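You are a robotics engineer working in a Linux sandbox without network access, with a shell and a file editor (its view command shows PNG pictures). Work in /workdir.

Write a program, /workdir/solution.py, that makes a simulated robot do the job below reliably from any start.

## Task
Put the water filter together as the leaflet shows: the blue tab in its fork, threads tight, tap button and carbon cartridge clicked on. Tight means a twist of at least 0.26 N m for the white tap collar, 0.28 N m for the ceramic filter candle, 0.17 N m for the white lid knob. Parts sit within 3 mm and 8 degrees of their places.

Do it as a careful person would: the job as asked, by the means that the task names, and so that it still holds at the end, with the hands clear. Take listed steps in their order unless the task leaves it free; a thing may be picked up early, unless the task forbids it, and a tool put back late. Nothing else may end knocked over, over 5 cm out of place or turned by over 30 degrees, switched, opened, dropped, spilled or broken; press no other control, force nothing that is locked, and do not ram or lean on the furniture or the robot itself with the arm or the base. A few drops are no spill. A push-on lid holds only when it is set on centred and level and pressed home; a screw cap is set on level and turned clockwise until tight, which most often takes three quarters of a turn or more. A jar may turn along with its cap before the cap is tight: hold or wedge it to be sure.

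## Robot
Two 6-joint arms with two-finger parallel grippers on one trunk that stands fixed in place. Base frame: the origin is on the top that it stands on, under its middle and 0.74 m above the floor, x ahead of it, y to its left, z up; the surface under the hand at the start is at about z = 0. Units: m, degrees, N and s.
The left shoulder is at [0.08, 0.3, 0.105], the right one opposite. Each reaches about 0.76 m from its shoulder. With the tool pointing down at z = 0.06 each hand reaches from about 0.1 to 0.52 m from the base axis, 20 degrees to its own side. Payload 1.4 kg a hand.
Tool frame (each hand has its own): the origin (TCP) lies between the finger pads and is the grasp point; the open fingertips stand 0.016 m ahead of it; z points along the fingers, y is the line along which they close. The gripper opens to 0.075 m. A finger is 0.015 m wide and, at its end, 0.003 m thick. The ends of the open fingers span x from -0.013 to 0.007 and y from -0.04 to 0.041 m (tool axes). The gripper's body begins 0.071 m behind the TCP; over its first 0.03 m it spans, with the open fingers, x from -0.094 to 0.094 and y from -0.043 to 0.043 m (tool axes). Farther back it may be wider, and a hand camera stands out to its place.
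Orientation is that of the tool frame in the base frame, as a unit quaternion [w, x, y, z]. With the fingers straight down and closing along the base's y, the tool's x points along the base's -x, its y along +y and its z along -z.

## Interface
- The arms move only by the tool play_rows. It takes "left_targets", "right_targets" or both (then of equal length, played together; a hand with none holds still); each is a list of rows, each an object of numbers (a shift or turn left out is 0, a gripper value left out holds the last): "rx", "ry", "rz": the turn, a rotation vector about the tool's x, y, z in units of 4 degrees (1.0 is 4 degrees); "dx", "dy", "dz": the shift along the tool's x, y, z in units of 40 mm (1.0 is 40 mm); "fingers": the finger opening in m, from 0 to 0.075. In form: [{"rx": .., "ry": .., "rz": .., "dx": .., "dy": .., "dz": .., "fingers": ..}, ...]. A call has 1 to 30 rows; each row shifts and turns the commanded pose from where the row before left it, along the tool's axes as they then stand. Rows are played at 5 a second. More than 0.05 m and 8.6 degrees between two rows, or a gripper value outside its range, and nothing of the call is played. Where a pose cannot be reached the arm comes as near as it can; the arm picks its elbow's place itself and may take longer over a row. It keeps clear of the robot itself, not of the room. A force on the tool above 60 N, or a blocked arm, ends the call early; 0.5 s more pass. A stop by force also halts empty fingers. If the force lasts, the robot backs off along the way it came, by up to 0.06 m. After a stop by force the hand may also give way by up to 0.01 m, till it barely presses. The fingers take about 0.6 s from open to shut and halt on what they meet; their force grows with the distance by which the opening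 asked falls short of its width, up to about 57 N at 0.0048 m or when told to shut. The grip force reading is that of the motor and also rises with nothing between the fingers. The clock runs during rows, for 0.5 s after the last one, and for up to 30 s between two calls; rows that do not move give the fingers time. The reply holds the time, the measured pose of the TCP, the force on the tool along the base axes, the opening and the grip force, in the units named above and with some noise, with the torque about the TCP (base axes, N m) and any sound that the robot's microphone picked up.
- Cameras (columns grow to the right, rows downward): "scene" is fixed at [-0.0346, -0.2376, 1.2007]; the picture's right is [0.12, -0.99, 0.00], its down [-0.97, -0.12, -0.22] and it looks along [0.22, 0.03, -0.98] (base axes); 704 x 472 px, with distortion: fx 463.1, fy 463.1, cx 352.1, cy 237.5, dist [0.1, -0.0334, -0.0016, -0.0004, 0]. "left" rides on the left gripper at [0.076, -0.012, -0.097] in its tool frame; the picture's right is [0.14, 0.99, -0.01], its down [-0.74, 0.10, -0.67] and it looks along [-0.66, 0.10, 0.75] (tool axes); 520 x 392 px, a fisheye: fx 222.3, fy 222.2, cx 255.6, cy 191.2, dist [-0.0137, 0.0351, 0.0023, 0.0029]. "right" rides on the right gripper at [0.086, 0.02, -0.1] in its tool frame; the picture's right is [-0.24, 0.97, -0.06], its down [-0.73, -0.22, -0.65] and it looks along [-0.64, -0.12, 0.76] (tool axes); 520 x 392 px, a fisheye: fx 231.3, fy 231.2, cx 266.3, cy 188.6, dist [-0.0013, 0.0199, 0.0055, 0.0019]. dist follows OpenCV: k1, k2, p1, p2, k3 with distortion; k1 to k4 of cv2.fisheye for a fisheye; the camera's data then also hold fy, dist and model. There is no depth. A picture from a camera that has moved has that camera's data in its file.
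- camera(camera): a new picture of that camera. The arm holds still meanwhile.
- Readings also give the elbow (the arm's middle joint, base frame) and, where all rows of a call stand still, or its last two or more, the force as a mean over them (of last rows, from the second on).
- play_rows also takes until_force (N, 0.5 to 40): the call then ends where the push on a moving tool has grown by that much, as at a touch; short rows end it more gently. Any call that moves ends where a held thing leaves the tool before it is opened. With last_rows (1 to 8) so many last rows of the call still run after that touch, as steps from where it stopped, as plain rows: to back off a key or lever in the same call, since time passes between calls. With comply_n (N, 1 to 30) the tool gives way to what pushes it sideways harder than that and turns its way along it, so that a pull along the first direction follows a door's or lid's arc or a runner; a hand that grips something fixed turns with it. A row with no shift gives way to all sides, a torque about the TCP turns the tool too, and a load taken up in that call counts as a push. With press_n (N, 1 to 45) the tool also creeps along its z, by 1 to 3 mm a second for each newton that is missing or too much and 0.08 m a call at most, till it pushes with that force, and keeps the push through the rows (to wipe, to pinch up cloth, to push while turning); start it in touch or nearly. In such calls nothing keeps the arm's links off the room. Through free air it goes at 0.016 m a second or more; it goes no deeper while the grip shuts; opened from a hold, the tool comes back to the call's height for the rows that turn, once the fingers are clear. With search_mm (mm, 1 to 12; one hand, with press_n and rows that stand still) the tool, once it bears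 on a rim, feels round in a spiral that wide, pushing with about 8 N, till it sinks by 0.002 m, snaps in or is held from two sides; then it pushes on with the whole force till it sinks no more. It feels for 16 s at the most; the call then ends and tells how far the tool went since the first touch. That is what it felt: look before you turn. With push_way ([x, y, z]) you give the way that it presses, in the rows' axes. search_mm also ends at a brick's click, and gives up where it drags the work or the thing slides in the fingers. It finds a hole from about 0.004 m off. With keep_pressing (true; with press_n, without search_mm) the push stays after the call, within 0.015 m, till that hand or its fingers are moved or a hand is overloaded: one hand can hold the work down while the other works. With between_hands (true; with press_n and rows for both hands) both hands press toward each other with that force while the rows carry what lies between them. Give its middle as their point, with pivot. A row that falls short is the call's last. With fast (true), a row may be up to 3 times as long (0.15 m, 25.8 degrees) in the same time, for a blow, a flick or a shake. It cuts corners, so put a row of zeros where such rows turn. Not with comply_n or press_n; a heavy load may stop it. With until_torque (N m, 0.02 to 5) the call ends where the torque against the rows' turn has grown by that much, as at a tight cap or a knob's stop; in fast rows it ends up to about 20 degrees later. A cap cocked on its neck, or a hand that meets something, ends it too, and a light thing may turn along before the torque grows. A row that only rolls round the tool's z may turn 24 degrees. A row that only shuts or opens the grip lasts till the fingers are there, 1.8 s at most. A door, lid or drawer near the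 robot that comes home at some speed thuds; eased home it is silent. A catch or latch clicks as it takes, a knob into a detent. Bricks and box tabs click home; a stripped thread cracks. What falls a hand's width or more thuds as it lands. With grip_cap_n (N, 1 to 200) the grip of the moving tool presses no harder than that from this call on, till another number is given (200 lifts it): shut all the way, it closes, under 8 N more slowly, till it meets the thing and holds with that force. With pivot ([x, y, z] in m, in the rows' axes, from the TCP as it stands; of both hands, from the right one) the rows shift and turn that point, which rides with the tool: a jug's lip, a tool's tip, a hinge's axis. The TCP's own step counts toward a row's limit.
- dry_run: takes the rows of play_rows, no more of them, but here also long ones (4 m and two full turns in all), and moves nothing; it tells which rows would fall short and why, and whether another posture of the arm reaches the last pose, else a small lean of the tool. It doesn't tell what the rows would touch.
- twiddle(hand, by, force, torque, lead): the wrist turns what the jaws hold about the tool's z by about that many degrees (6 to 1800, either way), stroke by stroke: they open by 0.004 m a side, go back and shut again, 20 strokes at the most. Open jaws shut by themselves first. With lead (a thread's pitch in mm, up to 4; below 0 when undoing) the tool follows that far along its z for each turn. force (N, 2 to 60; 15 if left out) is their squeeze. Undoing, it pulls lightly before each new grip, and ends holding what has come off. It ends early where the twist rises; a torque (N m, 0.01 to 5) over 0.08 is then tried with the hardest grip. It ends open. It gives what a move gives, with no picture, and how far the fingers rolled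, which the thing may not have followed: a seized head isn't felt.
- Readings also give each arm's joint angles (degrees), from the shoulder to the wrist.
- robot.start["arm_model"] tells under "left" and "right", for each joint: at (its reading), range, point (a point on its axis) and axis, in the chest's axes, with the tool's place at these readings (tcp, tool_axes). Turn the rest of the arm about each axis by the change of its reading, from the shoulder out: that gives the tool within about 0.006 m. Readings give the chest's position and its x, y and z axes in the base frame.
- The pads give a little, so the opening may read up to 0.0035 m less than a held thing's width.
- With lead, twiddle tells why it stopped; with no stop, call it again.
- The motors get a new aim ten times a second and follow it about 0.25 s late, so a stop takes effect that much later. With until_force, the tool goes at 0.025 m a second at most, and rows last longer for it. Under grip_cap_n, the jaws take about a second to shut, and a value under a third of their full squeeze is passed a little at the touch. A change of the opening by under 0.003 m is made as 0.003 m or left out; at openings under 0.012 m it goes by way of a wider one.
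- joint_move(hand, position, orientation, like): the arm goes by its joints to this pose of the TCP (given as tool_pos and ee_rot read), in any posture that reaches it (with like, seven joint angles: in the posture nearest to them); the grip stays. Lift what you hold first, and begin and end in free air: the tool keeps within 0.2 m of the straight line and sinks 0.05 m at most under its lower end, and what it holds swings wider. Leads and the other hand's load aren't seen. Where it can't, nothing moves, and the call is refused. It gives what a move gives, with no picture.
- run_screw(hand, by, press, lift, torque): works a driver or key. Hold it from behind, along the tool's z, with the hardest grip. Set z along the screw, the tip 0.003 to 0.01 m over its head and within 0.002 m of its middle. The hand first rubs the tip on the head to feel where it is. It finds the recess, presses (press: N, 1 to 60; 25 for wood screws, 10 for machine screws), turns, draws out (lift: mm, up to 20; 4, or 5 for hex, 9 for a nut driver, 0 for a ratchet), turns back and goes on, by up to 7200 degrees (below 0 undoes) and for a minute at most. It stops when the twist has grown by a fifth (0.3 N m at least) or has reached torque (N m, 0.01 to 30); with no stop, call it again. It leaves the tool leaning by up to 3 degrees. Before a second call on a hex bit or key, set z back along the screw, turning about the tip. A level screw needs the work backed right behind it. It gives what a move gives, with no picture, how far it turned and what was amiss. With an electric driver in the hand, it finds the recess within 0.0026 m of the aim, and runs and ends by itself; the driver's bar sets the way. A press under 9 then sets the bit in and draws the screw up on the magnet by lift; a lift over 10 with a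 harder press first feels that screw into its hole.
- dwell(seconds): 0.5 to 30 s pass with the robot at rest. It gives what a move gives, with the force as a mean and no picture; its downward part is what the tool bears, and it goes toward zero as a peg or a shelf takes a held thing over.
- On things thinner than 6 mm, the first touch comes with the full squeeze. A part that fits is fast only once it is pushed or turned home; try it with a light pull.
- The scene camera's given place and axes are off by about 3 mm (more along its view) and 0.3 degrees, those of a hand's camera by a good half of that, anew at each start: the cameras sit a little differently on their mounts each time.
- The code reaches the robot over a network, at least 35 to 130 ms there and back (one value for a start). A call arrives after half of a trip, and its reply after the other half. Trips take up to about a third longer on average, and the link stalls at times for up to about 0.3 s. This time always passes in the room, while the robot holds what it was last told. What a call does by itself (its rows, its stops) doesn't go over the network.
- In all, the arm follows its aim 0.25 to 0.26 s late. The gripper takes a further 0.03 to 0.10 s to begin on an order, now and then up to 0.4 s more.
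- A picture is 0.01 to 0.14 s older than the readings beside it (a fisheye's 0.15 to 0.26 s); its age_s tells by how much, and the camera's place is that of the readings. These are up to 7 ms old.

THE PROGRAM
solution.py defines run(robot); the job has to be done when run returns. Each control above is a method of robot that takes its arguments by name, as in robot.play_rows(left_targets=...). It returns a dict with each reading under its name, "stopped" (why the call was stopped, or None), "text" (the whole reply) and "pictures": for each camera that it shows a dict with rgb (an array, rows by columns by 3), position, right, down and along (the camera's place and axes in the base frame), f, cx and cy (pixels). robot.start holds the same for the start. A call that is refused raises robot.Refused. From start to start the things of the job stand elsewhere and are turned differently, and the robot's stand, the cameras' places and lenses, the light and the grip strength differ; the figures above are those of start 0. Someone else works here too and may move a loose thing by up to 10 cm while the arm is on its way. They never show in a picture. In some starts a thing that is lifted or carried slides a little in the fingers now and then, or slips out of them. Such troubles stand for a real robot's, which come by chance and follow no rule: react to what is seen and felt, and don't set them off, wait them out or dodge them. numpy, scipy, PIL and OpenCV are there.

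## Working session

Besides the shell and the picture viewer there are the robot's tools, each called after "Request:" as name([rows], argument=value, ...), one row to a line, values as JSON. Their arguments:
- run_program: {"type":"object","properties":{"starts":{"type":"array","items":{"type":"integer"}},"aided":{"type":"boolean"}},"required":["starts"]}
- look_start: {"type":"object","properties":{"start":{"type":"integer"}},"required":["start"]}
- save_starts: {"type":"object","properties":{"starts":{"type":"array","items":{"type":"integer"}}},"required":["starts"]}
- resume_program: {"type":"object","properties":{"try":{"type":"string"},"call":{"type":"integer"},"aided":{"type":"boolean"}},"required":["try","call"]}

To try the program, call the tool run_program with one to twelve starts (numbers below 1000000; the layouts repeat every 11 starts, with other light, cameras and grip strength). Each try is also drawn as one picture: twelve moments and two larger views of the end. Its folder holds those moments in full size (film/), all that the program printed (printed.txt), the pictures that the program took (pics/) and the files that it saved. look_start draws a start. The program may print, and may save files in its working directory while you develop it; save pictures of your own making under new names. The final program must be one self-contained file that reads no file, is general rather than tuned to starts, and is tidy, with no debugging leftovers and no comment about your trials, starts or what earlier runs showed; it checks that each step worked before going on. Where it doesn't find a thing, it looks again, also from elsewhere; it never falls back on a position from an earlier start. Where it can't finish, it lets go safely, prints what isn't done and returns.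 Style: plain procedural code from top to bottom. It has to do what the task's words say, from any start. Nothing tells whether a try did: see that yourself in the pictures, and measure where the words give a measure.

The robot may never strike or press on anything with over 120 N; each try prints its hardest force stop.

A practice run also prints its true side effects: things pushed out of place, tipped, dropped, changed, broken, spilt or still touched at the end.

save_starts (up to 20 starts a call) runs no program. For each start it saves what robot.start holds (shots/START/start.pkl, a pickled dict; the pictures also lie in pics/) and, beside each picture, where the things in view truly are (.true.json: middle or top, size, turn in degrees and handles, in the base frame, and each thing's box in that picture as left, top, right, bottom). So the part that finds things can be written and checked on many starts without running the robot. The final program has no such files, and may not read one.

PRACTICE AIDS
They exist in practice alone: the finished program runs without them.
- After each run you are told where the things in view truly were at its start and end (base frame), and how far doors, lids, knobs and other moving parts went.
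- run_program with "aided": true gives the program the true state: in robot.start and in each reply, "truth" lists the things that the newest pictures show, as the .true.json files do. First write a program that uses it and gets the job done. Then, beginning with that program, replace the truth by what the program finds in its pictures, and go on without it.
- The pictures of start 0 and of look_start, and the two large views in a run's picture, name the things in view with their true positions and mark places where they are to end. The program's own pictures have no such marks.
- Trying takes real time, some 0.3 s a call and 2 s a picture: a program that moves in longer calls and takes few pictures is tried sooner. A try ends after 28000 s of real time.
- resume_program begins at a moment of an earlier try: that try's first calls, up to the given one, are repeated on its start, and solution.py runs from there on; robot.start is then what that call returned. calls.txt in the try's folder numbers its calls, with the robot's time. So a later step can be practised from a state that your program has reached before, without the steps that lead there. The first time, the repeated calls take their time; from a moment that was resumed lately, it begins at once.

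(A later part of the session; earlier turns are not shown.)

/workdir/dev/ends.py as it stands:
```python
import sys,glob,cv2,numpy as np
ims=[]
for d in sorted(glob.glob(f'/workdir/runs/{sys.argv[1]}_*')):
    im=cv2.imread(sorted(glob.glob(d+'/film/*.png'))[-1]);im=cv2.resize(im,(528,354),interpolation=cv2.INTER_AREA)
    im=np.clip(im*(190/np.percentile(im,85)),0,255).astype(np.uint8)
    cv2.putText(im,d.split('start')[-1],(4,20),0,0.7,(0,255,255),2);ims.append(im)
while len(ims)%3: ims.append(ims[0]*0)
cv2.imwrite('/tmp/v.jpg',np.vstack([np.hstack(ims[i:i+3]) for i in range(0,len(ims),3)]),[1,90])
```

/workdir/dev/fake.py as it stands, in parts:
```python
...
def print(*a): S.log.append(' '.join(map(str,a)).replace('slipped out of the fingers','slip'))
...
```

Request:
run_program(starts=[1010,1011,1012,1013,1014,1015,1016,1017,1018,1019])

```text
start 1010: the program ran to its end; ended at 2554 s after 1478 calls; force stops 0; side effects: none; picture: runs/087_start1010/film.png
truly, at the start (base frame, m): filter base middle [0.312, 0.231, 0.054], turned -95.0 degrees; red tap seal middle [0.505, 0.275, -0.005], turned 63.0 degrees; tap spindle middle [0.514, 0.3, 0.021], turned -86.0 degrees; mineral stone cartridge middle [0.254, 0.499, 0.011], turned 105.0 degrees; candle deck middle [0.44, -0.009, 0.014], turned -83.0 degrees; black rubber washer middle [0.133, 0.077, -0.005], turned 144.0 degrees; blue mesh sleeve middle [0.001, 0.432, 0.026], turned 17.0 degrees; black rubber washer middle [0.089, -0.144, -0.005], turned -133.0 degrees; blue mesh sleeve middle [0.267, -0.111, 0.026], turned 35.0 degrees; black rubber washer middle [0.154, -0.041, -0.005], turned 17.0 degrees; blue mesh sleeve middle [0.575, -0.154, 0.026], turned -46.0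 degrees; clear upper tank middle [0.413, 0.429, 0.048], turned -100.0 degrees; blue filter lid middle [0.515, 0.69, 0.015], turned -47.0 degrees; white tap collar middle [0.18, 0.519, 0.002], turned 179.0 degrees; blue tap button middle [0.263, 0.378, 0.001], turned -179.0 degrees; black carbon cartridge middle [0.158, 0.627, 0.006], turned -75.0 degrees
truly, at the end (base frame, m): filter base middle [0.307, 0.235, 0.054], turned -99.0 degrees; candle deck middle [0.331, 0.228, 0.123], turned -100.0 degrees; blue mesh sleeve middle [0.367, 0.212, 0.154], turned -174.0 degrees; blue mesh sleeve middle [0.341, 0.282, 0.154], turned 66.0 degrees; blue mesh sleeve middle [0.292, 0.225, 0.154], turned 4.0 degrees; clear upper tank middle [0.333, 0.24, 0.17], turned -123.0 degrees; blue filter lid middle [0.333, 0.241, 0.242], turned -101.0 degrees; white tap collar middle [0.214, 0.257, 0.078], turned -27.0 degrees; blue tap button middle [0.213, 0.257, 0.102], turned 161.0 degrees; ceramic filter candle middle [0.292, 0.224, 0.171], turned 33.0 degrees; white lid knob middle [0.333, 0.241, 0.267], turned -115.0 degrees; spindle block middle [0.186, 0.387, 0.002], turned -99.0 degrees; white switch module middle [0.297, -0.342, 0.01], turned -90.0 degrees; red switch module middle [0.375, -0.393, 0.01], turned -102.0 degrees; narrow cover plate middle [0.443, -0.641, 0.009], turned -86.0 degrees; amber pilot light middle [0.351, -0.317, 0.009], turned -69.0 degrees
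spindle: no spindle is to be seen
spindle: no spindle is to be seen
The filter is put together.

start 1011: the program ran to its end; ended at 2140 s after 1267 calls; force stops 0; side effects: none; picture: runs/087_start1011/film.png
truly, at the start (base frame, m): filter base middle [0.336, 0.236, 0.058], turned -80.0 degrees; red tap seal middle [0.481, 0.26, -0.001], turned -37.0 degrees; tap spindle middle [0.328, -0.095, 0.025], turned 177.0 degrees; mineral stone cartridge middle [0.345, 0.61, 0.016], turned 162.0 degrees; candle deck middle [0.482, 0.0, 0.018], turned -86.0 degrees; black rubber washer middle [0.043, 0.608, -0.001], turned 9.0 degrees; blue mesh sleeve middle [0.146, 0.378, 0.029], turned -166.0 degrees; black rubber washer middle [0.145, -0.049, -0.001], turned -22.0 degrees; blue mesh sleeve middle [0.154, 0.009, 0.029], turned -14.0 degrees; black rubber washer middle [0.263, 0.123, -0.001], turned -101.0 degrees; blue mesh sleeve middle [0.143, 0.485, 0.029], turned 6.0 degrees; clear upper tank middle [0.445, 0.497, 0.052], turned -75.0 degrees; blue filter lid middle [0.607, 0.69, 0.019], turned -10.0 degrees; white tap collar middle [0.278, 0.482, 0.006], turned 30.0 degrees; blue tap button middle [0.229, 0.779, 0.005], turned 9.0 degrees; black carbon cartridge middle [0.483, 0.358, 0.011], turned 175.0 degrees
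truly, at the end (base frame, m): filter base middle [0.337, 0.248, 0.058], turned -89.0 degrees; candle deck middle [0.361, 0.245, 0.125], turned -90.0 degrees; blue mesh sleeve middle [0.324, 0.235, 0.155], turned 116.0 degrees; blue mesh sleeve middle [0.361, 0.299, 0.155], turned -123.0 degrees; clear upper tank middle [0.361, 0.256, 0.17], turned -107.0 degrees; blue filter lid middle [0.362, 0.257, 0.241], turned -62.0 degrees; white tap collar middle [0.243, 0.253, 0.081], turned 144.0 degrees; blue tap button middle [0.244, 0.253, 0.104], turned -111.0 degrees; white lid knob middle [0.362, 0.257, 0.266], turned -97.0 degrees; white switch module middle [0.209, -0.345, 0.013], turned -139.0 degrees; white switch module middle [0.376, -0.337, 0.013], turned -55.0 degrees; red switch module middle [0.43, -0.381, 0.013], turned -107.0 degrees; narrow cover plate middle [0.476, -0.612, 0.014], turned -86.0 degrees; white switch module middle [0.265, -0.265, 0.013], turned -59.0 degrees; plate rest middle [0.517, -0.609, 0.003], turned -86.0 degrees; white switch module middle [0.328, -0.233, 0.013], turned -41.0 degrees
seal: the seal did not sit well
The filter is put together.

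start 1012: the program ran to its end; ended at 1936 s after 1082 calls; force stops 0; side effects: none; picture: runs/087_start1012/film.png
truly, at the start (base frame, m): filter base middle [0.398, -0.194, 0.064], turned -82.0 degrees; red tap seal middle [0.329, -0.494, 0.002], turned -167.0 degrees; tap spindle middle [0.161, 0.115, 0.03], turned 110.0 degrees; mineral stone cartridge middle [0.317, 0.211, 0.02], turned -126.0 degrees; candle deck middle [0.486, -0.393, 0.022], turned -86.0 degrees; black rubber washer middle [0.283, -0.512, 0.002], turned -174.0 degrees; blue mesh sleeve middle [0.151, -0.019, 0.034], turned -142.0 degrees; black rubber washer middle [0.081, -0.131, 0.002], turned 48.0 degrees; blue mesh sleeve middle [0.116, -0.574, 0.034], turned -171.0 degrees; black rubber washer middle [0.034, 0.11, 0.002], turned 176.0 degrees; blue mesh sleeve middle [0.418, -0.643, 0.034], turned -134.0 degrees; clear upper tank middle [0.469, 0.047, 0.058], turned 0.0 degrees; blue filter lid middle [0.427, 0.297, 0.023], turned 59.0 degrees; white tap collar middle [0.213, -0.066, 0.01], turned -69.0 degrees; blue tap button middle [0.363, -0.07, 0.009], turned -110.0 degrees; black carbon cartridge middle [0.29, 0.137, 0.015], turned 42.0 degrees
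truly, at the end (base frame, m): filter base middle [0.398, -0.194, 0.064], turned -82.0 degrees; mineral stone cartridge middle [0.423, -0.183, 0.066], turned 162.0 degrees; candle deck middle [0.425, -0.195, 0.136], turned -83.0 degrees; blue mesh sleeve middle [0.465, -0.201, 0.167], turned 165.0 degrees; blue mesh sleeve middle [0.388, -0.21, 0.167], turned -63.0 degrees; blue mesh sleeve middle [0.418, -0.139, 0.167], turned -109.0 degrees; clear upper tank middle [0.424, -0.182, 0.184], turned -34.0 degrees; blue filter lid middle [0.424, -0.182, 0.258], turned -27.0 degrees; white tap collar middle [0.3, -0.2, 0.089], turned 50.0 degrees; blue tap button middle [0.3, -0.2, 0.113], turned -100.0 degrees; black carbon cartridge middle [0.423, -0.183, 0.092], turned -4.0 degrees; ceramic filter candle middle [0.418, -0.138, 0.184], turned 46.0 degrees; ceramic filter candle middle [0.465, -0.201, 0.184], turned 60.0 degrees; ceramic filter candle middle [0.387, -0.21, 0.184], turned -176.0 degrees; white lid knob middle [0.424, -0.182, 0.284], turned -65.0 degrees; white switch module middle [0.305, -0.681, 0.018], turned -67.0 degrees
candle: the candle slipped out of the fingers
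The filter is put together.

start 1013: the program ran to its end; ended at 1981 s after 1118 calls; force stops 0; side effects: none; picture: runs/087_start1013/film.png
truly, at the start (base frame, m): filter base middle [0.375, -0.085, 0.055], turned -92.0 degrees; red tap seal middle [0.402, -0.522, -0.007], turned -153.0 degrees; tap spindle middle [0.152, 0.049, 0.021], turned 112.0 degrees; mineral stone cartridge middle [0.315, 0.079, 0.011], turned -59.0 degrees; candle deck middle [0.494, 0.333, 0.013], turned -74.0 degrees; black rubber washer middle [0.318, -0.426, -0.007], turned -156.0 degrees; blue mesh sleeve middle [0.539, 0.001, 0.025], turned -160.0 degrees; black rubber washer middle [0.121, 0.121, -0.007], turned 76.0 degrees; blue mesh sleeve middle [0.228, -0.465, 0.025], turned 158.0 degrees; black rubber washer middle [0.189, -0.243, -0.007], turned 2.0 degrees; blue mesh sleeve middle [0.496, -0.498, 0.025], turned 3.0 degrees; clear upper tank middle [0.477, 0.133, 0.049], turned -70.0 degrees; blue filter lid middle [0.481, -0.332, 0.014], turned -141.0 degrees; white tap collar middle [0.118, 0.215, 0.001], turned 51.0 degrees; blue tap button middle [0.26, 0.262, 0.0], turned -105.0 degrees; black carbon cartridge middle [0.263, 0.35, 0.005], turned 139.0 degrees
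truly, at the end (base frame, m): filter base middle [0.374, -0.084, 0.055], turned -92.0 degrees; mineral stone cartridge middle [0.399, -0.078, 0.057], turned -110.0 degrees; candle deck middle [0.399, -0.09, 0.126], turned -94.0 degrees; black rubber washer middle [0.402, -0.034, 0.126], turned 33.0 degrees; black rubber washer middle [0.36, -0.098, 0.126], turned -79.0 degrees; blue mesh sleeve middle [0.438, -0.103, 0.158], turned 39.0 degrees; clear upper tank middle [0.4, -0.077, 0.175], turned -84.0 degrees; blue filter lid middle [0.399, -0.077, 0.249], turned -109.0 degrees; white tap collar middle [0.275, -0.073, 0.079], turned -49.0 degrees; blue tap button middle [0.276, -0.073, 0.104], turned -177.0 degrees; ceramic filter candle middle [0.403, -0.033, 0.175], turned 12.0 degrees; ceramic filter candle middle [0.36, -0.098, 0.175], turned -121.0 degrees; ceramic filter candle middle [0.438, -0.103, 0.175], turned -28.0 degrees; white lid knob middle [0.399, -0.077, 0.275], turned -75.0 degrees; white switch module middle [0.257, -0.586, 0.009], turned -54.0 degrees; white switch module middle [0.314, -0.638, 0.009], turned -92.0 degrees
washer: the washer slipped out of the fingers
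washer: the washer does not show in the fingers
candle: the candle slipped out of the fingers
The filter is put together.

start 1014: the program ran to its end; ended at 2046 s after 1148 calls; force stops 0; side effects: none; picture: runs/087_start1014/film.png
truly, at the start (base frame, m): filter base middle [0.363, 0.059, 0.055], turned -97.0 degrees; red tap seal middle [0.322, -0.067, -0.001], turned -79.0 degrees; tap spindle middle [0.164, 0.047, 0.024], turned 4.0 degrees; mineral stone cartridge middle [0.503, 0.117, 0.015], turned -28.0 degrees; candle deck middle [0.465, -0.134, 0.017], turned -71.0 degrees; black rubber washer middle [0.287, -0.167, -0.001], turned 15.0 degrees; blue mesh sleeve middle [0.109, 0.188, 0.028], turned 135.0 degrees; black rubber washer middle [0.173, -0.008, -0.001], turned -139.0 degrees; blue mesh sleeve middle [0.278, -0.311, 0.028], turned 27.0 degrees; black rubber washer middle [0.255, -0.23, -0.001], turned -100.0 degrees; blue mesh sleeve middle [0.101, -0.067, 0.028], turned 83.0 degrees; clear upper tank middle [0.425, 0.285, 0.049], turned -77.0 degrees; blue filter lid middle [0.645, 0.426, 0.018], turned -172.0 degrees; white tap collar middle [0.092, 0.417, 0.006], turned 143.0 degrees; blue tap button middle [0.23, 0.219, 0.005], turned -95.0 degrees; black carbon cartridge middle [0.389, 0.541, 0.01], turned -3.0 degrees
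truly, at the end (base frame, m): filter base middle [0.364, 0.06, 0.055], turned -99.0 degrees; candle deck middle [0.387, 0.052, 0.119], turned -100.0 degrees; blue mesh sleeve middle [0.351, 0.05, 0.148], turned 55.0 degrees; blue mesh sleeve middle [0.396, 0.102, 0.148], turned 68.0 degrees; clear upper tank middle [0.389, 0.062, 0.162], turned 126.0 degrees; blue filter lid middle [0.39, 0.062, 0.229], turned -17.0 degrees; white tap collar middle [0.278, 0.081, 0.077], turned 25.0 degrees; blue tap button middle [0.278, 0.081, 0.099], turned -117.0 degrees; ceramic filter candle middle [0.35, 0.049, 0.163], turned 34.0 degrees; white lid knob middle [0.39, 0.062, 0.253], turned 108.0 degrees; white switch module middle [0.223, -0.516, 0.014], turned -92.0 degrees; white switch module middle [0.308, -0.535, 0.014], turned -136.0 degrees; white switch module middle [0.224, -0.432, 0.014], turned -58.0 degrees; red switch module middle [0.375, -0.546, 0.014], turned -145.0 degrees; white switch module middle [0.334, -0.419, 0.014], turned -113.0 degrees; amber pilot light middle [0.406, -0.44, 0.013], turned -91.0 degrees
The filter is put together.

start 1015: the program ran to its end; ended at 2063 s after 1157 calls; force stops 0; side effects: none; picture: runs/087_start1015/film.png
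truly, at the start (base frame, m): filter base middle [0.414, -0.049, 0.06], turned -75.0 degrees; red tap seal middle [0.135, -0.32, 0.001], turned -10.0 degrees; tap spindle middle [0.463, -0.379, 0.028], turned 150.0 degrees; mineral stone cartridge middle [0.149, 0.201, 0.018], turned -159.0 degrees; candle deck middle [0.583, 0.403, 0.02], turned -77.0 degrees; black rubber washer middle [0.337, 0.147, 0.001], turned 64.0 degrees; blue mesh sleeve middle [0.384, 0.47, 0.032], turned 106.0 degrees; blue mesh sleeve middle [0.331, 0.42, 0.032], turned 93.0 degrees; black rubber washer middle [0.308, -0.311, 0.001], turned 119.0 degrees; blue mesh sleeve middle [0.092, -0.127, 0.032], turned -43.0 degrees; clear upper tank middle [0.473, 0.207, 0.054], turned -116.0 degrees; blue filter lid middle [0.447, -0.239, 0.021], turned 84.0 degrees; white tap collar middle [0.253, 0.299, 0.008], turned -9.0 degrees; blue tap button middle [0.156, 0.35, 0.007], turned -50.0 degrees; black carbon cartridge middle [0.391, 0.362, 0.013], turned -98.0 degrees; ceramic filter candle middle [0.332, -0.173, 0.017], turned -96.0 degrees
truly, at the end (base frame, m): filter base middle [0.412, -0.045, 0.06], turned -78.0 degrees; mineral stone cartridge middle [0.434, -0.032, 0.062], turned 173.0 degrees; candle deck middle [0.436, -0.043, 0.128], turned -79.0 degrees; blue mesh sleeve middle [0.402, -0.061, 0.159], turned 48.0 degrees; blue mesh sleeve middle [0.427, 0.01, 0.159], turned 17.0 degrees; clear upper tank middle [0.434, -0.031, 0.174], turned -136.0 degrees; blue filter lid middle [0.434, -0.03, 0.246], turned 93.0 degrees; white tap collar middle [0.318, -0.057, 0.083], turned 6.0 degrees; blue tap button middle [0.318, -0.057, 0.107], turned -100.0 degrees; white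 lid knob middle [0.434, -0.03, 0.271], turned 101.0 degrees; white switch module middle [0.268, -0.509, 0.016], turned -57.0 degrees; white switch module middle [0.153, -0.512, 0.016], turned -64.0 degrees; white switch module middle [0.252, -0.623, 0.016], turned -77.0 degrees; amber pilot light middle [0.337, -0.494, 0.015], turned -79.0 degrees; white switch module middle [0.145, -0.635, 0.016], turned -84.0 degrees; red switch module middle [0.316, -0.65, 0.016], turned -68.0 degrees
seal: the seal slipped out of the fingers
The filter is put together.

start 1016: the program ran to its end; ended at 1773 s after 984 calls; force stops 0; side effects: none; picture: runs/087_start1016/film.png
truly, at the start (base frame, m): filter base middle [0.347, 0.131, 0.055], turned -91.0 degrees; red tap seal middle [0.23, 0.504, -0.004], turned 157.0 degrees; tap spindle middle [0.261, 0.635, 0.023], turned -12.0 degrees; mineral stone cartridge middle [0.386, 0.461, 0.013], turned 180.0 degrees; candle deck middle [0.445, -0.06, 0.015], turned -18.0 degrees; black rubber washer middle [0.121, -0.127, -0.004], turned -165.0 degrees; blue mesh sleeve middle [0.159, 0.54, 0.027], turned 58.0 degrees; black rubber washer middle [0.188, 0.046, -0.004], turned 137.0 degrees; blue mesh sleeve middle [0.239, -0.233, 0.027], turned -94.0 degrees; black rubber washer middle [0.352, -0.317, -0.004], turned -153.0 degrees; blue mesh sleeve middle [0.628, -0.153, 0.027], turned -40.0 degrees; clear upper tank middle [0.484, 0.375, 0.049], turned -87.0 degrees; blue filter lid middle [0.441, 0.624, 0.016], turned -83.0 degrees; white tap collar middle [0.361, 0.4, 0.003], turned 71.0 degrees; blue tap button middle [0.232, 0.315, 0.002], turned 1.0 degrees; black carbon cartridge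 middle [0.343, 0.344, 0.008], turned 21.0 degrees
truly, at the end (base frame, m): filter base middle [0.345, 0.132, 0.055], turned -94.0 degrees; candle deck middle [0.37, 0.126, 0.124], turned -95.0 degrees; blue mesh sleeve middle [0.375, 0.18, 0.154], turned -47.0 degrees; blue mesh sleeve middle [0.332, 0.12, 0.154], turned 2.0 degrees; clear upper tank middle [0.372, 0.137, 0.17], turned -135.0 degrees; blue filter lid middle [0.373, 0.137, 0.241], turned -156.0 degrees; white tap collar middle [0.251, 0.145, 0.079], turned 128.0 degrees; blue tap button middle [0.251, 0.145, 0.103], turned -103.0 degrees; ceramic filter candle middle [0.374, 0.181, 0.171], turned -69.0 degrees; white lid knob middle [0.373, 0.137, 0.267], turned -113.0 degrees; white switch module middle [0.19, -0.449, 0.011], turned -47.0 degrees; white switch module middle [0.321, -0.463, 0.011], turned -61.0 degrees; spindle block middle [0.254, 0.384, 0.003], turned -78.0 degrees; white switch module middle [0.361, -0.41, 0.011], turned -62.0 degrees; red switch module middle [0.417, -0.487, 0.011], turned -99.0 degrees; white switch module middle [0.288, -0.329, 0.011], turned -37.0 degrees
The filter is put together.

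start 1017: the program ran to its end; ended at 1896 s after 1117 calls; force stops 1, the hardest at 60 N; side effects: none; picture: runs/087_start1017/film.png
truly, at the start (base frame, m): filter base middle [0.354, 0.237, 0.049], turned -97.0 degrees; red tap seal middle [0.479, -0.211, -0.006], turned -123.0 degrees; tap spindle middle [0.309, -0.053, 0.019], turned 138.0 degrees; mineral stone cartridge middle [0.149, 0.233, 0.01], turned -113.0 degrees; candle deck middle [0.622, 0.634, 0.012], turned -89.0 degrees; black rubber washer middle [0.265, 0.102, -0.006], turned -126.0 degrees; blue mesh sleeve middle [0.175, 0.336, 0.023], turned 33.0 degrees; black rubber washer middle [0.06, 0.1, -0.006], turned -149.0 degrees; blue mesh sleeve middle [0.338, -0.107, 0.023], turned -107.0 degrees; black rubber washer middle [0.163, 0.151, -0.006], turned 130.0 degrees; blue mesh sleeve middle [0.267, 0.481, 0.023], turned 176.0 degrees; clear upper tank middle [0.559, 0.359, 0.043], turned -90.0 degrees; blue filter lid middle [0.469, -0.062, 0.013], turned 23.0 degrees; white tap collar middle [0.106, 0.527, 0.001], turned -155.0 degrees; blue tap button middle [0.269, 0.558, 0.0], turned -17.0 degrees; black carbon cartridge middle [0.402, 0.625, 0.005], turned -156.0 degrees
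truly, at the end (base frame, m): filter base middle [0.354, 0.239, 0.049], turned -99.0 degrees; mineral stone cartridge middle [0.376, 0.243, 0.05], turned -132.0 degrees; candle deck middle [0.375, 0.232, 0.112], turned -100.0 degrees; blue mesh sleeve middle [0.34, 0.229, 0.14], turned -47.0 degrees; blue mesh sleeve middle [0.385, 0.282, 0.14], turned -78.0 degrees; blue mesh sleeve middle [0.408, 0.218, 0.14], turned 155.0 degrees; clear upper tank middle [0.378, 0.244, 0.155], turned -89.0 degrees; blue filter lid middle [0.378, 0.244, 0.221], turned 39.0 degrees; white tap collar middle [0.269, 0.26, 0.071], turned -66.0 degrees; blue tap button middle [0.269, 0.26, 0.093], turned -77.0 degrees; ceramic filter candle middle [0.34, 0.229, 0.155], turned -61.0 degrees; ceramic filter candle middle [0.408, 0.217, 0.155], turned -13.0 degrees; white lid knob middle [0.378, 0.244, 0.244], turned 62.0 degrees; red switch module middle [0.353, -0.446, 0.011], turned -85.0 degrees; white switch module middle [0.306, -0.401, 0.011], turned -134.0 degrees; spindle block middle [0.327, 0.419, 0.001], turned -121.0 degrees
The filter is put together.

start 1018: the program ran to its end; ended at 2429 s after 1439 calls; force stops 0; side effects: none; picture: runs/087_start1018/film.png
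truly, at the start (base frame, m): filter base middle [0.341, -0.016, 0.061], turned -78.0 degrees; red tap seal middle [0.172, -0.004, 0.001], turned -61.0 degrees; tap spindle middle [0.271, 0.136, 0.028], turned -157.0 degrees; mineral stone cartridge middle [0.338, 0.214, 0.018], turned -98.0 degrees; candle deck middle [0.508, 0.499, 0.021], turned -87.0 degrees; black rubber washer middle [0.202, 0.152, 0.001], turned -155.0 degrees; blue mesh sleeve middle [0.308, 0.333, 0.032], turned -130.0 degrees; black rubber washer middle [0.263, -0.179, 0.001], turned 176.0 degrees; blue mesh sleeve middle [0.369, -0.424, 0.032], turned 19.0 degrees; black rubber washer middle [0.207, -0.149, 0.001], turned -65.0 degrees; blue mesh sleeve middle [0.205, -0.398, 0.032], turned 137.0 degrees; clear upper tank middle [0.486, 0.231, 0.055], turned 175.0 degrees; blue filter lid middle [0.454, -0.236, 0.022], turned -30.0 degrees; white tap collar middle [0.354, 0.283, 0.009], turned -110.0 degrees; blue tap button middle [0.152, 0.076, 0.008], turned -144.0 degrees; black carbon cartridge middle [0.146, 0.404, 0.013], turned -171.0 degrees
truly, at the end (base frame, m): filter base middle [0.344, -0.02, 0.061], turned -83.0 degrees; red tap seal middle [0.248, -0.024, 0.073], turned -99.0 degrees; mineral stone cartridge middle [0.367, -0.01, 0.063], turned -152.0 degrees; candle deck middle [0.369, -0.022, 0.13], turned -84.0 degrees; blue mesh sleeve middle [0.333, -0.036, 0.161], turned -90.0 degrees; clear upper tank middle [0.369, -0.01, 0.177], turned 140.0 degrees; blue filter lid middle [0.369, -0.009, 0.249], turned 7.0 degrees; white tap collar middle [0.248, -0.024, 0.085], turned -128.0 degrees; blue tap button middle [0.249, -0.024, 0.109], turned -178.0 degrees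; black carbon cartridge middle [0.367, -0.01, 0.089], turned 154.0 degrees; white lid knob middle [0.369, -0.009, 0.275], turned 36.0 degrees; white switch module middle [0.209, -0.581, 0.017], turned -76.0 degrees; white switch module middle [0.3, -0.595, 0.017], turned -96.0 degrees; white switch module middle [0.331, -0.51, 0.017], turned -108.0 degrees; red switch module middle [0.372, -0.574, 0.017], turned -90.0 degrees; amber pilot light middle [0.423, -0.485, 0.016], turned -60.0 degrees
deck: the deck slipped out of the fingers
deck: the deck does not go into its place
The filter is put together.

start 1019: the program ran to its end; ended at 1946 s after 1105 calls; force stops 0; side effects: none; picture: runs/087_start1019/film.png
truly, at the start (base frame, m): filter base middle [0.366, 0.205, 0.061], turned -110.0 degrees; red tap seal middle [0.138, 0.043, 0.0], turned -23.0 degrees; tap spindle middle [0.492, 0.26, 0.028], turned 59.0 degrees; mineral stone cartridge middle [0.135, 0.426, 0.017], turned -68.0 degrees; candle deck middle [0.456, -0.036, 0.02], turned -99.0 degrees; black rubber washer middle [0.228, 0.446, 0.0], turned 98.0 degrees; blue mesh sleeve middle [0.394, 0.592, 0.032], turned 59.0 degrees; black rubber washer middle [0.457, -0.215, 0.0], turned 81.0 degrees; blue mesh sleeve middle [0.267, -0.164, 0.032], turned -127.0 degrees; black rubber washer middle [0.336, 0.021, 0.0], turned -161.0 degrees; blue mesh sleeve middle [0.189, -0.253, 0.032], turned -16.0 degrees; clear upper tank middle [0.491, 0.39, 0.055], turned -95.0 degrees; blue filter lid middle [0.689, 0.572, 0.021], turned -67.0 degrees; white tap collar middle [0.308, 0.3, 0.008], turned -58.0 degrees; blue tap button middle [0.167, 0.339, 0.007], turned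 124.0 degrees; black carbon cartridge middle [0.259, 0.62, 0.012], turned -8.0 degrees
truly, at the end (base frame, m): filter base middle [0.367, 0.209, 0.061], turned -114.0 degrees; candle deck middle [0.388, 0.196, 0.13], turned -114.0 degrees; blue mesh sleeve middle [0.35, 0.203, 0.161], turned -81.0 degrees; blue mesh sleeve middle [0.412, 0.247, 0.161], turned 19.0 degrees; clear upper tank middle [0.394, 0.208, 0.177], turned -123.0 degrees; blue filter lid middle [0.394, 0.208, 0.25], turned -114.0 degrees; white tap collar middle [0.282, 0.255, 0.084], turned 150.0 degrees; blue tap button middle [0.283, 0.255, 0.109], turned 39.0 degrees; ceramic filter candle middle [0.411, 0.247, 0.178], turned 105.0 degrees; ceramic filter candle middle [0.349, 0.203, 0.178], turned 65.0 degrees; white lid knob middle [0.394, 0.208, 0.275], turned 69.0 degrees; white switch module middle [0.266, -0.436, 0.015], turned -107.0 degrees; white switch module middle [0.231, -0.375, 0.015], turned -38.0 degrees; spindle block middle [0.299, 0.422, 0.008], turned -135.0 degrees; red switch module middle [0.357, -0.43, 0.015], turned -54.0 degrees; white switch module middle [0.343, -0.359, 0.015], turned -53.0 degrees
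The filter is put together.
```

```bash
cd /workdir && python3 dev/ends.py 087; python3 - <<'E'
import numpy as np
# true values from the reply: seal z on the table, base (x,y,z,turn), deck turn, then end positions
R={1010:(-5,(307,235,54,-99),-100,dict(deck=123,sleeve=154,tank=170,lid=242,knob=267,collar=78,button=102,candle=171),(333,240),(333,241),(333,241),(214,257),(213,257)),
1011:(-1,(337,248,58,-89),-90,dict(deck=125,sleeve=155,tank=170,lid=241,knob=266,collar=81,button=104),(361,256),(362,257),(362,257),(243,253),(244,253)),
1012:(2,(398,-194,64,-82),-83,dict(deck=136,sleeve=167,tank=184,lid=258,knob=284,collar=89,button=113,candle=184),(424,-182),(424,-182),(424,-182),(300,-200),(300,-200)),
1013:(-7,(374,-84,55,-92),-94,dict(deck=126,sleeve=158,tank=175,lid=249,knob=275,collar=79,button=104,candle=175),(400,-77),(399,-77),(399,-77),(275,-73),(276,-73)),
1014:(-1,(364,60,55,-99),-100,dict(deck=119,sleeve=148,tank=162,lid=229,knob=253,collar=77,button=99,candle=163),(389,62),(390,62),(390,62),(278,81),(278,81)),
1015:(1,(412,-45,60,-78),-79,dict(deck=128,sleeve=159,tank=174,lid=246,knob=271,collar=83,button=107),(434,-31),(434,-30),(434,-30),(318,-57),(318,-57)),
1016:(-4,(345,132,55,-94),-95,dict(deck=124,sleeve=154,tank=170,lid=241,knob=267,collar=79,button=103,candle=171),(372,137),(373,137),(373,137),(251,145),(251,145)),
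1017:(-6,(354,239,49,-99),-100,dict(deck=112,sleeve=140,tank=155,lid=221,knob=244,collar=71,button=93,candle=155),(378,244),(378,244),(378,244),(269,260),(269,260)),
1018:(1,(344,-20,61,-83),-84,dict(deck=130,sleeve=161,tank=177,lid=249,knob=275,collar=85,button=109),(369,-10),(369,-9),(369,-9),(248,-24),(249,-24)),
1019:(0,(367,209,61,-114),-114,dict(deck=130,sleeve=161,tank=177,lid=250,knob=275,collar=84,button=109,candle=178),(394,208),(394,208),(394,208),(282,255),(283,255))}
E=dict(deck=135,sleeve=166,tank=183,lid=258,knob=284,collar=88,button=113,candle=184)
for s,(seal,b,dt,h,tank,lid,knob,col,but) in R.items():
    table=seal-1.5; size=(h['deck']-table)/135
    d=lambda a,c:np.hypot(*np.subtract(a,c))
    print(s,'size %.3f (by base %.3f)'%(size,(b[2]-table)/63.4),{k:round(v-table-E[k]*size,1) for k,v in h.items()},'deck turn',dt-b[3],'lid-tank %.1f knob-lid %.1f button-collar %.1f'%(d(tank,lid),d(lid,knob),d(col,but)))
E
cmp solution.py runs/087_start1010/solution.py && echo "solution.py is what ran"
```

```text
1010 size 0.959 (by base 0.954) {'deck': 0.0, 'sleeve': 1.3, 'tank': 1.0, 'lid': 1.0, 'knob': 1.1, 'collar': 0.1, 'button': 0.1, 'candle': 1.0} deck turn -1 lid-tank 1.0 knob-lid 0.0 button-collar 1.0
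1011 size 0.944 (by base 0.954) {'deck': 0.0, 'sleeve': 0.7, 'tank': -0.3, 'lid': -0.2, 'knob': 0.3, 'collar': 0.4, 'button': -0.2} deck turn -1 lid-tank 1.4 knob-lid 0.0 button-collar 1.0
1012 size 1.004 (by base 1.002) {'deck': 0.0, 'sleeve': -0.1, 'tank': -0.2, 'lid': -1.5, 'knob': -1.6, 'collar': 0.2, 'button': -0.9, 'candle': -1.2} deck turn -1 lid-tank 0.0 knob-lid 0.0 button-collar 0.0
1013 size 0.996 (by base 1.002) {'deck': 0.0, 'sleeve': 1.1, 'tank': 1.2, 'lid': 0.5, 'knob': 0.6, 'collar': -0.2, 'button': -0.1, 'candle': 0.2} deck turn -2 lid-tank 1.0 knob-lid 0.0 button-collar 1.0
1014 size 0.900 (by base 0.907) {'deck': 0.0, 'sleeve': 1.1, 'tank': -0.2, 'lid': -0.7, 'knob': -0.1, 'collar': 0.3, 'button': -0.2, 'candle': -0.1} deck turn -1 lid-tank 1.0 knob-lid 0.0 button-collar 0.0
1015 size 0.952 (by base 0.954) {'deck': 0.0, 'sleeve': 1.5, 'tank': 0.3, 'lid': 0.9, 'knob': 1.2, 'collar': -0.3, 'button': -0.1} deck turn -1 lid-tank 1.0 knob-lid 0.0 button-collar 0.0
1016 size 0.959 (by base 0.954) {'deck': 0.0, 'sleeve': 0.3, 'tank': -0.0, 'lid': -1.0, 'knob': 0.1, 'collar': 0.1, 'button': 0.1, 'candle': -0.0} deck turn -1 lid-tank 1.0 knob-lid 0.0 button-collar 0.0
1017 size 0.885 (by base 0.891) {'deck': 0.0, 'sleeve': 0.6, 'tank': 0.5, 'lid': 0.1, 'knob': 0.1, 'collar': 0.6, 'button': 0.5, 'candle': -0.4} deck turn -1 lid-tank 0.0 knob-lid 0.0 button-collar 0.0
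1018 size 0.967 (by base 0.970) {'deck': 0.0, 'sleeve': 1.0, 'tank': 0.6, 'lid': 0.1, 'knob': 1.0, 'collar': 0.4, 'button': 0.3} deck turn -1 lid-tank 1.0 knob-lid 0.0 button-collar 1.0
1019 size 0.974 (by base 0.986) {'deck': 0.0, 'sleeve': 0.8, 'tank': 0.2, 'lid': 0.2, 'knob': -0.1, 'collar': -0.2, 'button': 0.4, 'candle': 0.3} deck turn 0 lid-tank 0.0 knob-lid 0.0 button-collar 1.0
solution.py is what ran
```

View /tmp/v.jpg

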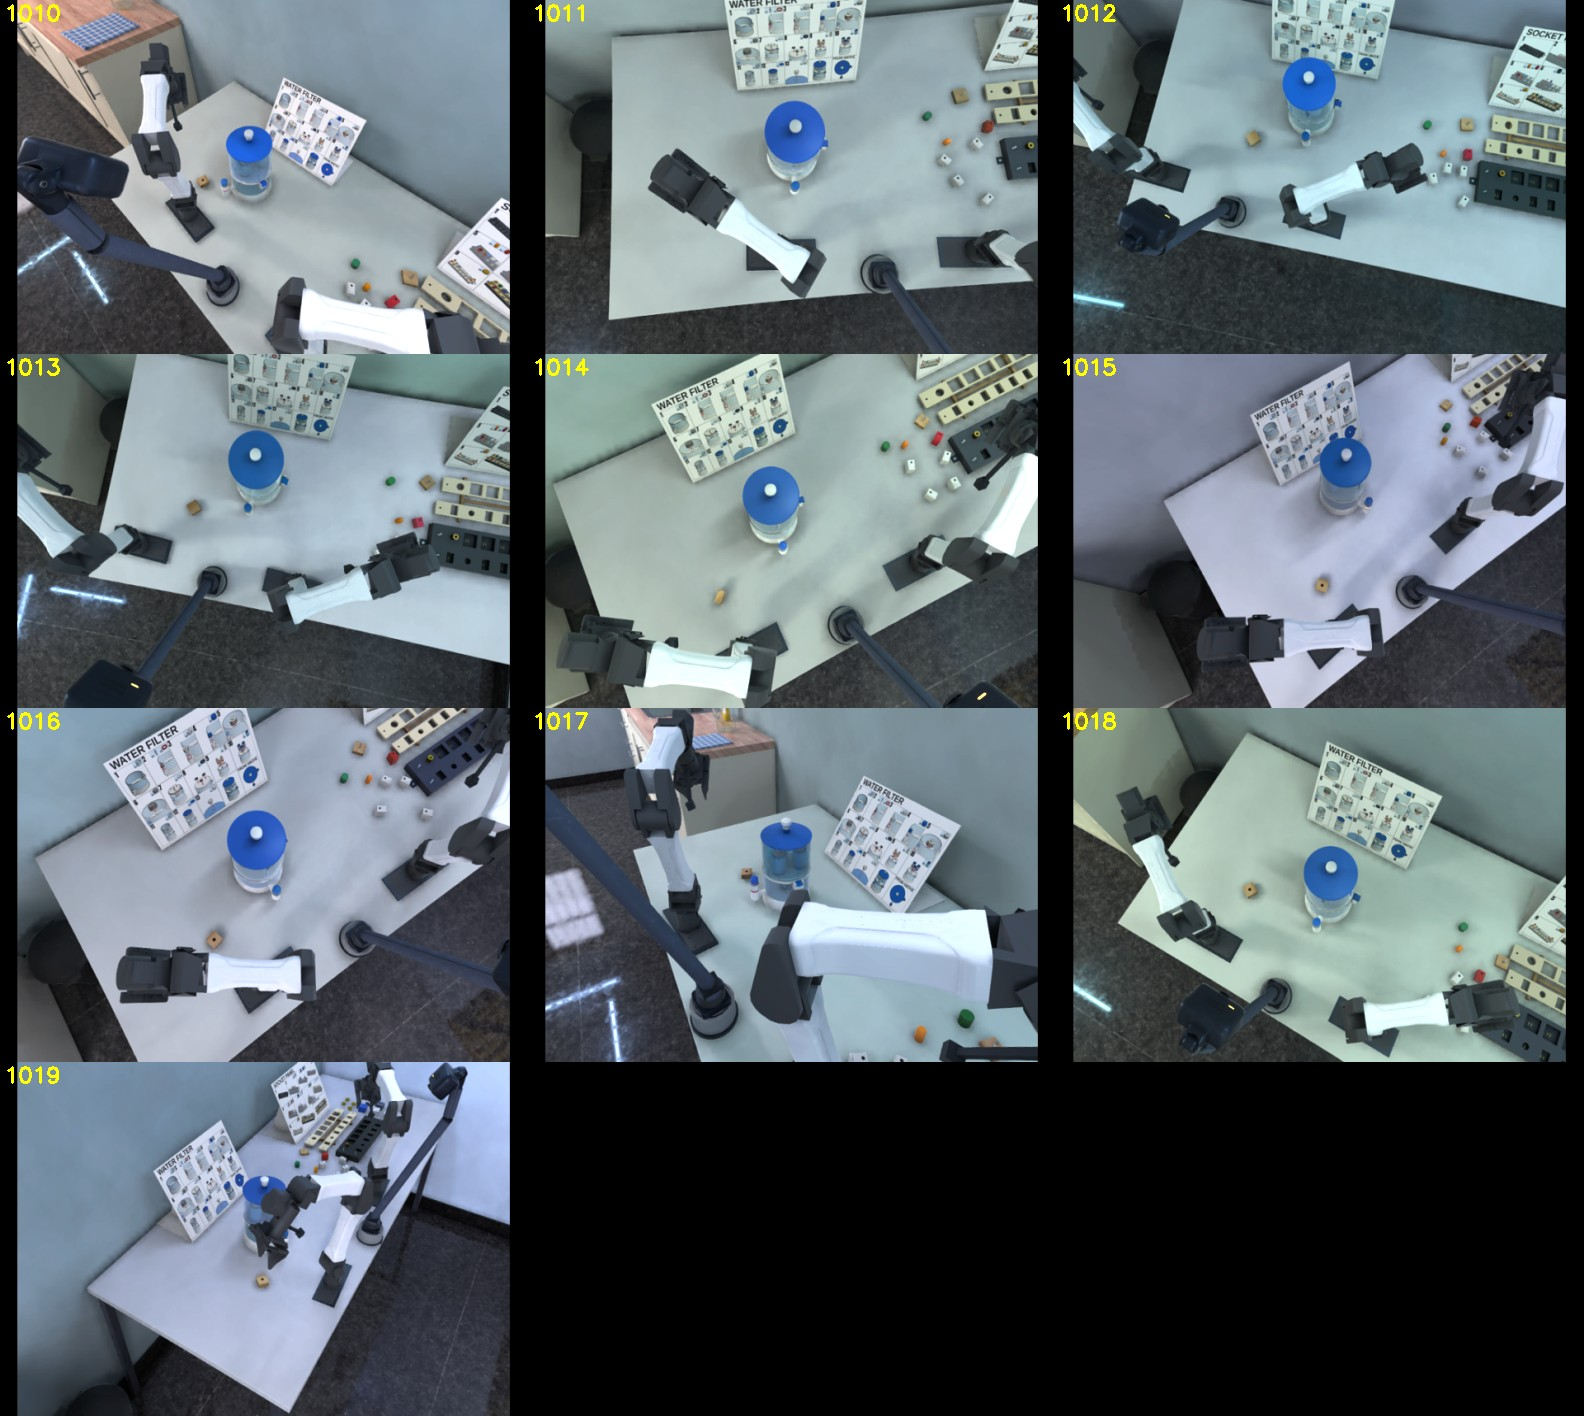

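```bash
cd /workdir && ls runs/087_start1014/film runs/087_start1014/pics | head -30; ls runs/087_start1014/pics | grep scene; python3 - <<'E'
from PIL import Image
import glob
f=sorted(glob.glob('runs/087_start1014/film/*'))
ims=[Image.open(x).convert('RGB') for x in f if x.endswith(('png','jpg'))]
print([i.size for i in ims])
sel=[ims[i] for i in (0,1,2,3,6,len(ims)-1)]
W,H=700,500
m=Image.new('RGB',(W*3,H*2))
for k,i in enumerate(sel): m.paste(i.resize((W,H)),(k%3*W,k//3*H))
m.save('/tmp/w.jpg',quality=88)
E
cat runs/087_start1017/printed.txt | tail -3
```

```text
runs/087_start1014/film:
00_0s.png
01_45s.png
02_92s.png
03_188s.png
04_296s.png
05_464s.png
06_748s.png
07_925s.png
08_1142s.png
09_1410s.png
10_1740s.png
11_2046s.png

runs/087_start1014/pics:
000_left.json
000_left.png
000_right.json
000_right.png
000_scene.json
000_scene.png
008_scene.json
008_scene.png
011_left.json
011_left.png
015_left.json
015_left.png
018_left.json
018_left.png
022_left.json
000_scene.json
000_scene.png
008_scene.json
008_scene.png
[(640, 400), (640, 400), (640, 400), (640, 400), (640, 400), (640, 400), (640, 400), (640, 400), (640, 400), (640, 400), (640, 400), (640, 400)]
The filter is put together.
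```

View /tmp/w.jpg

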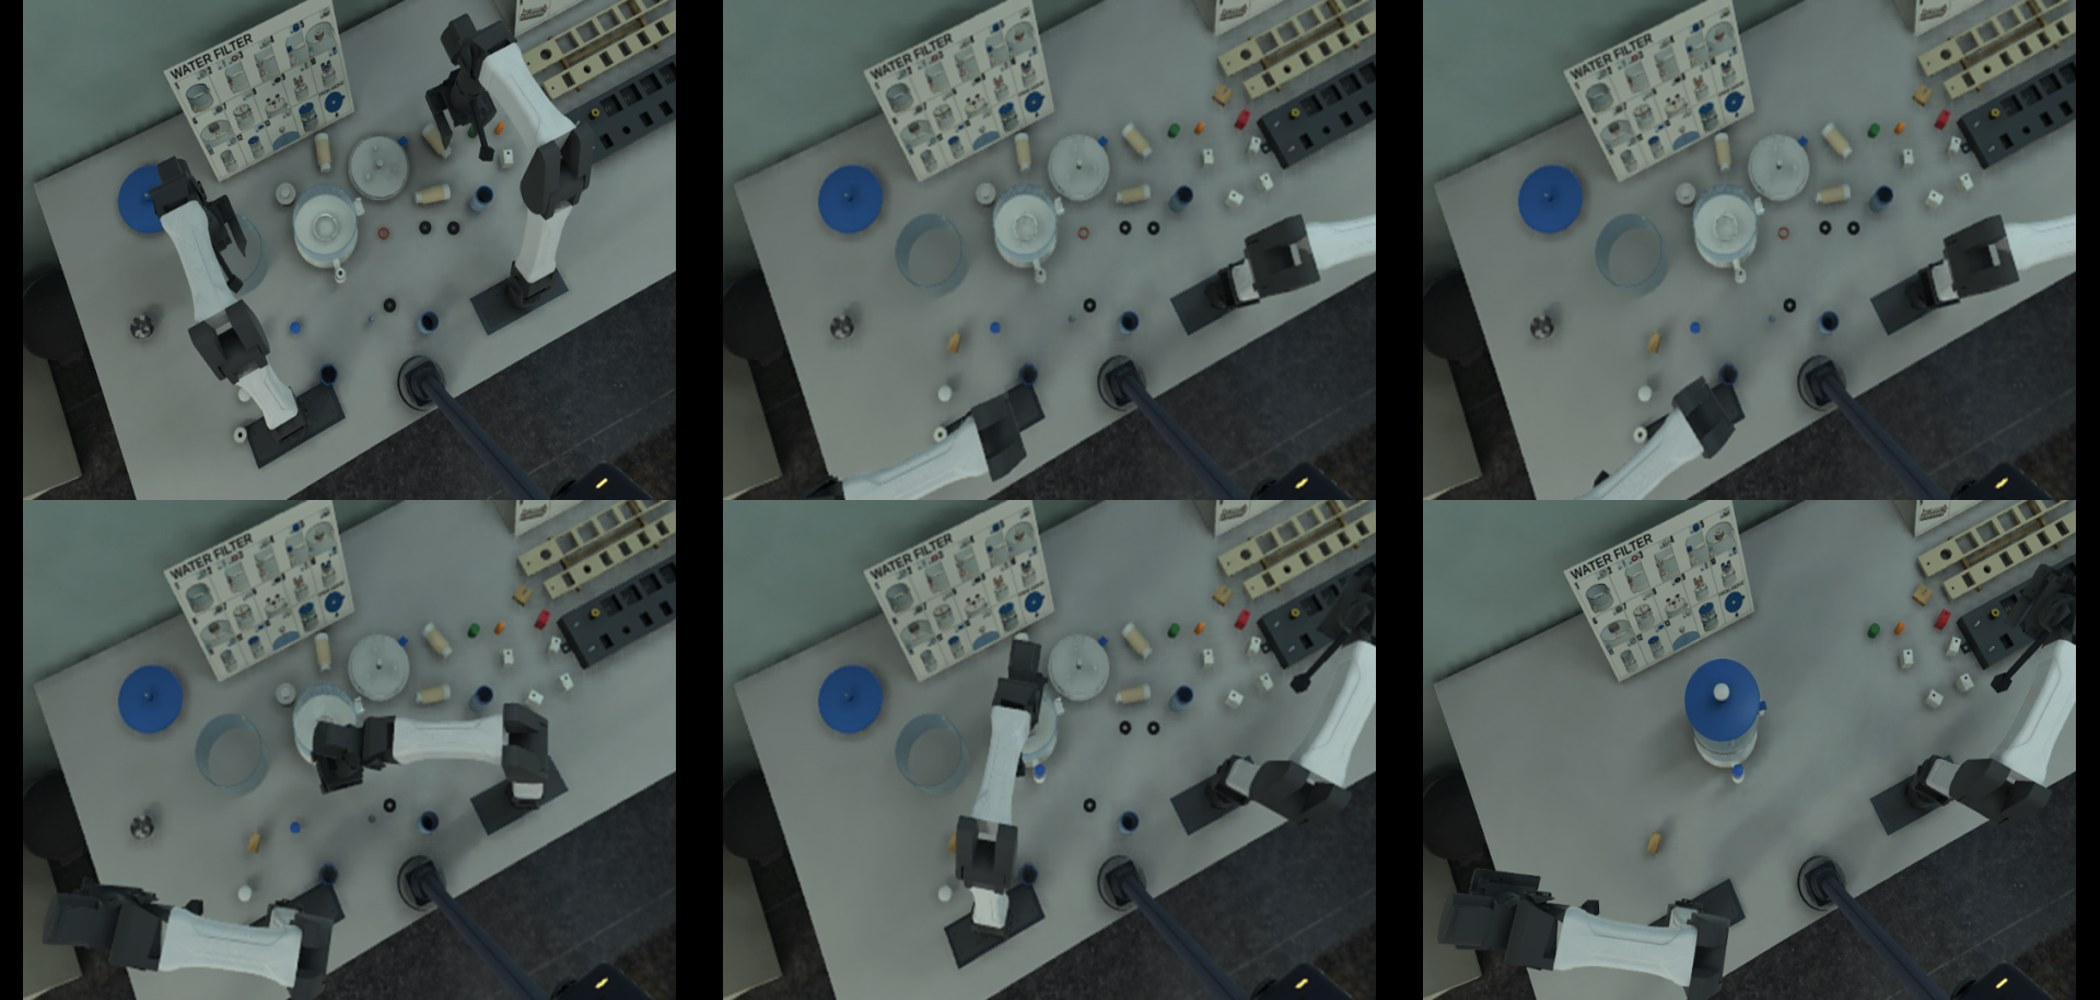

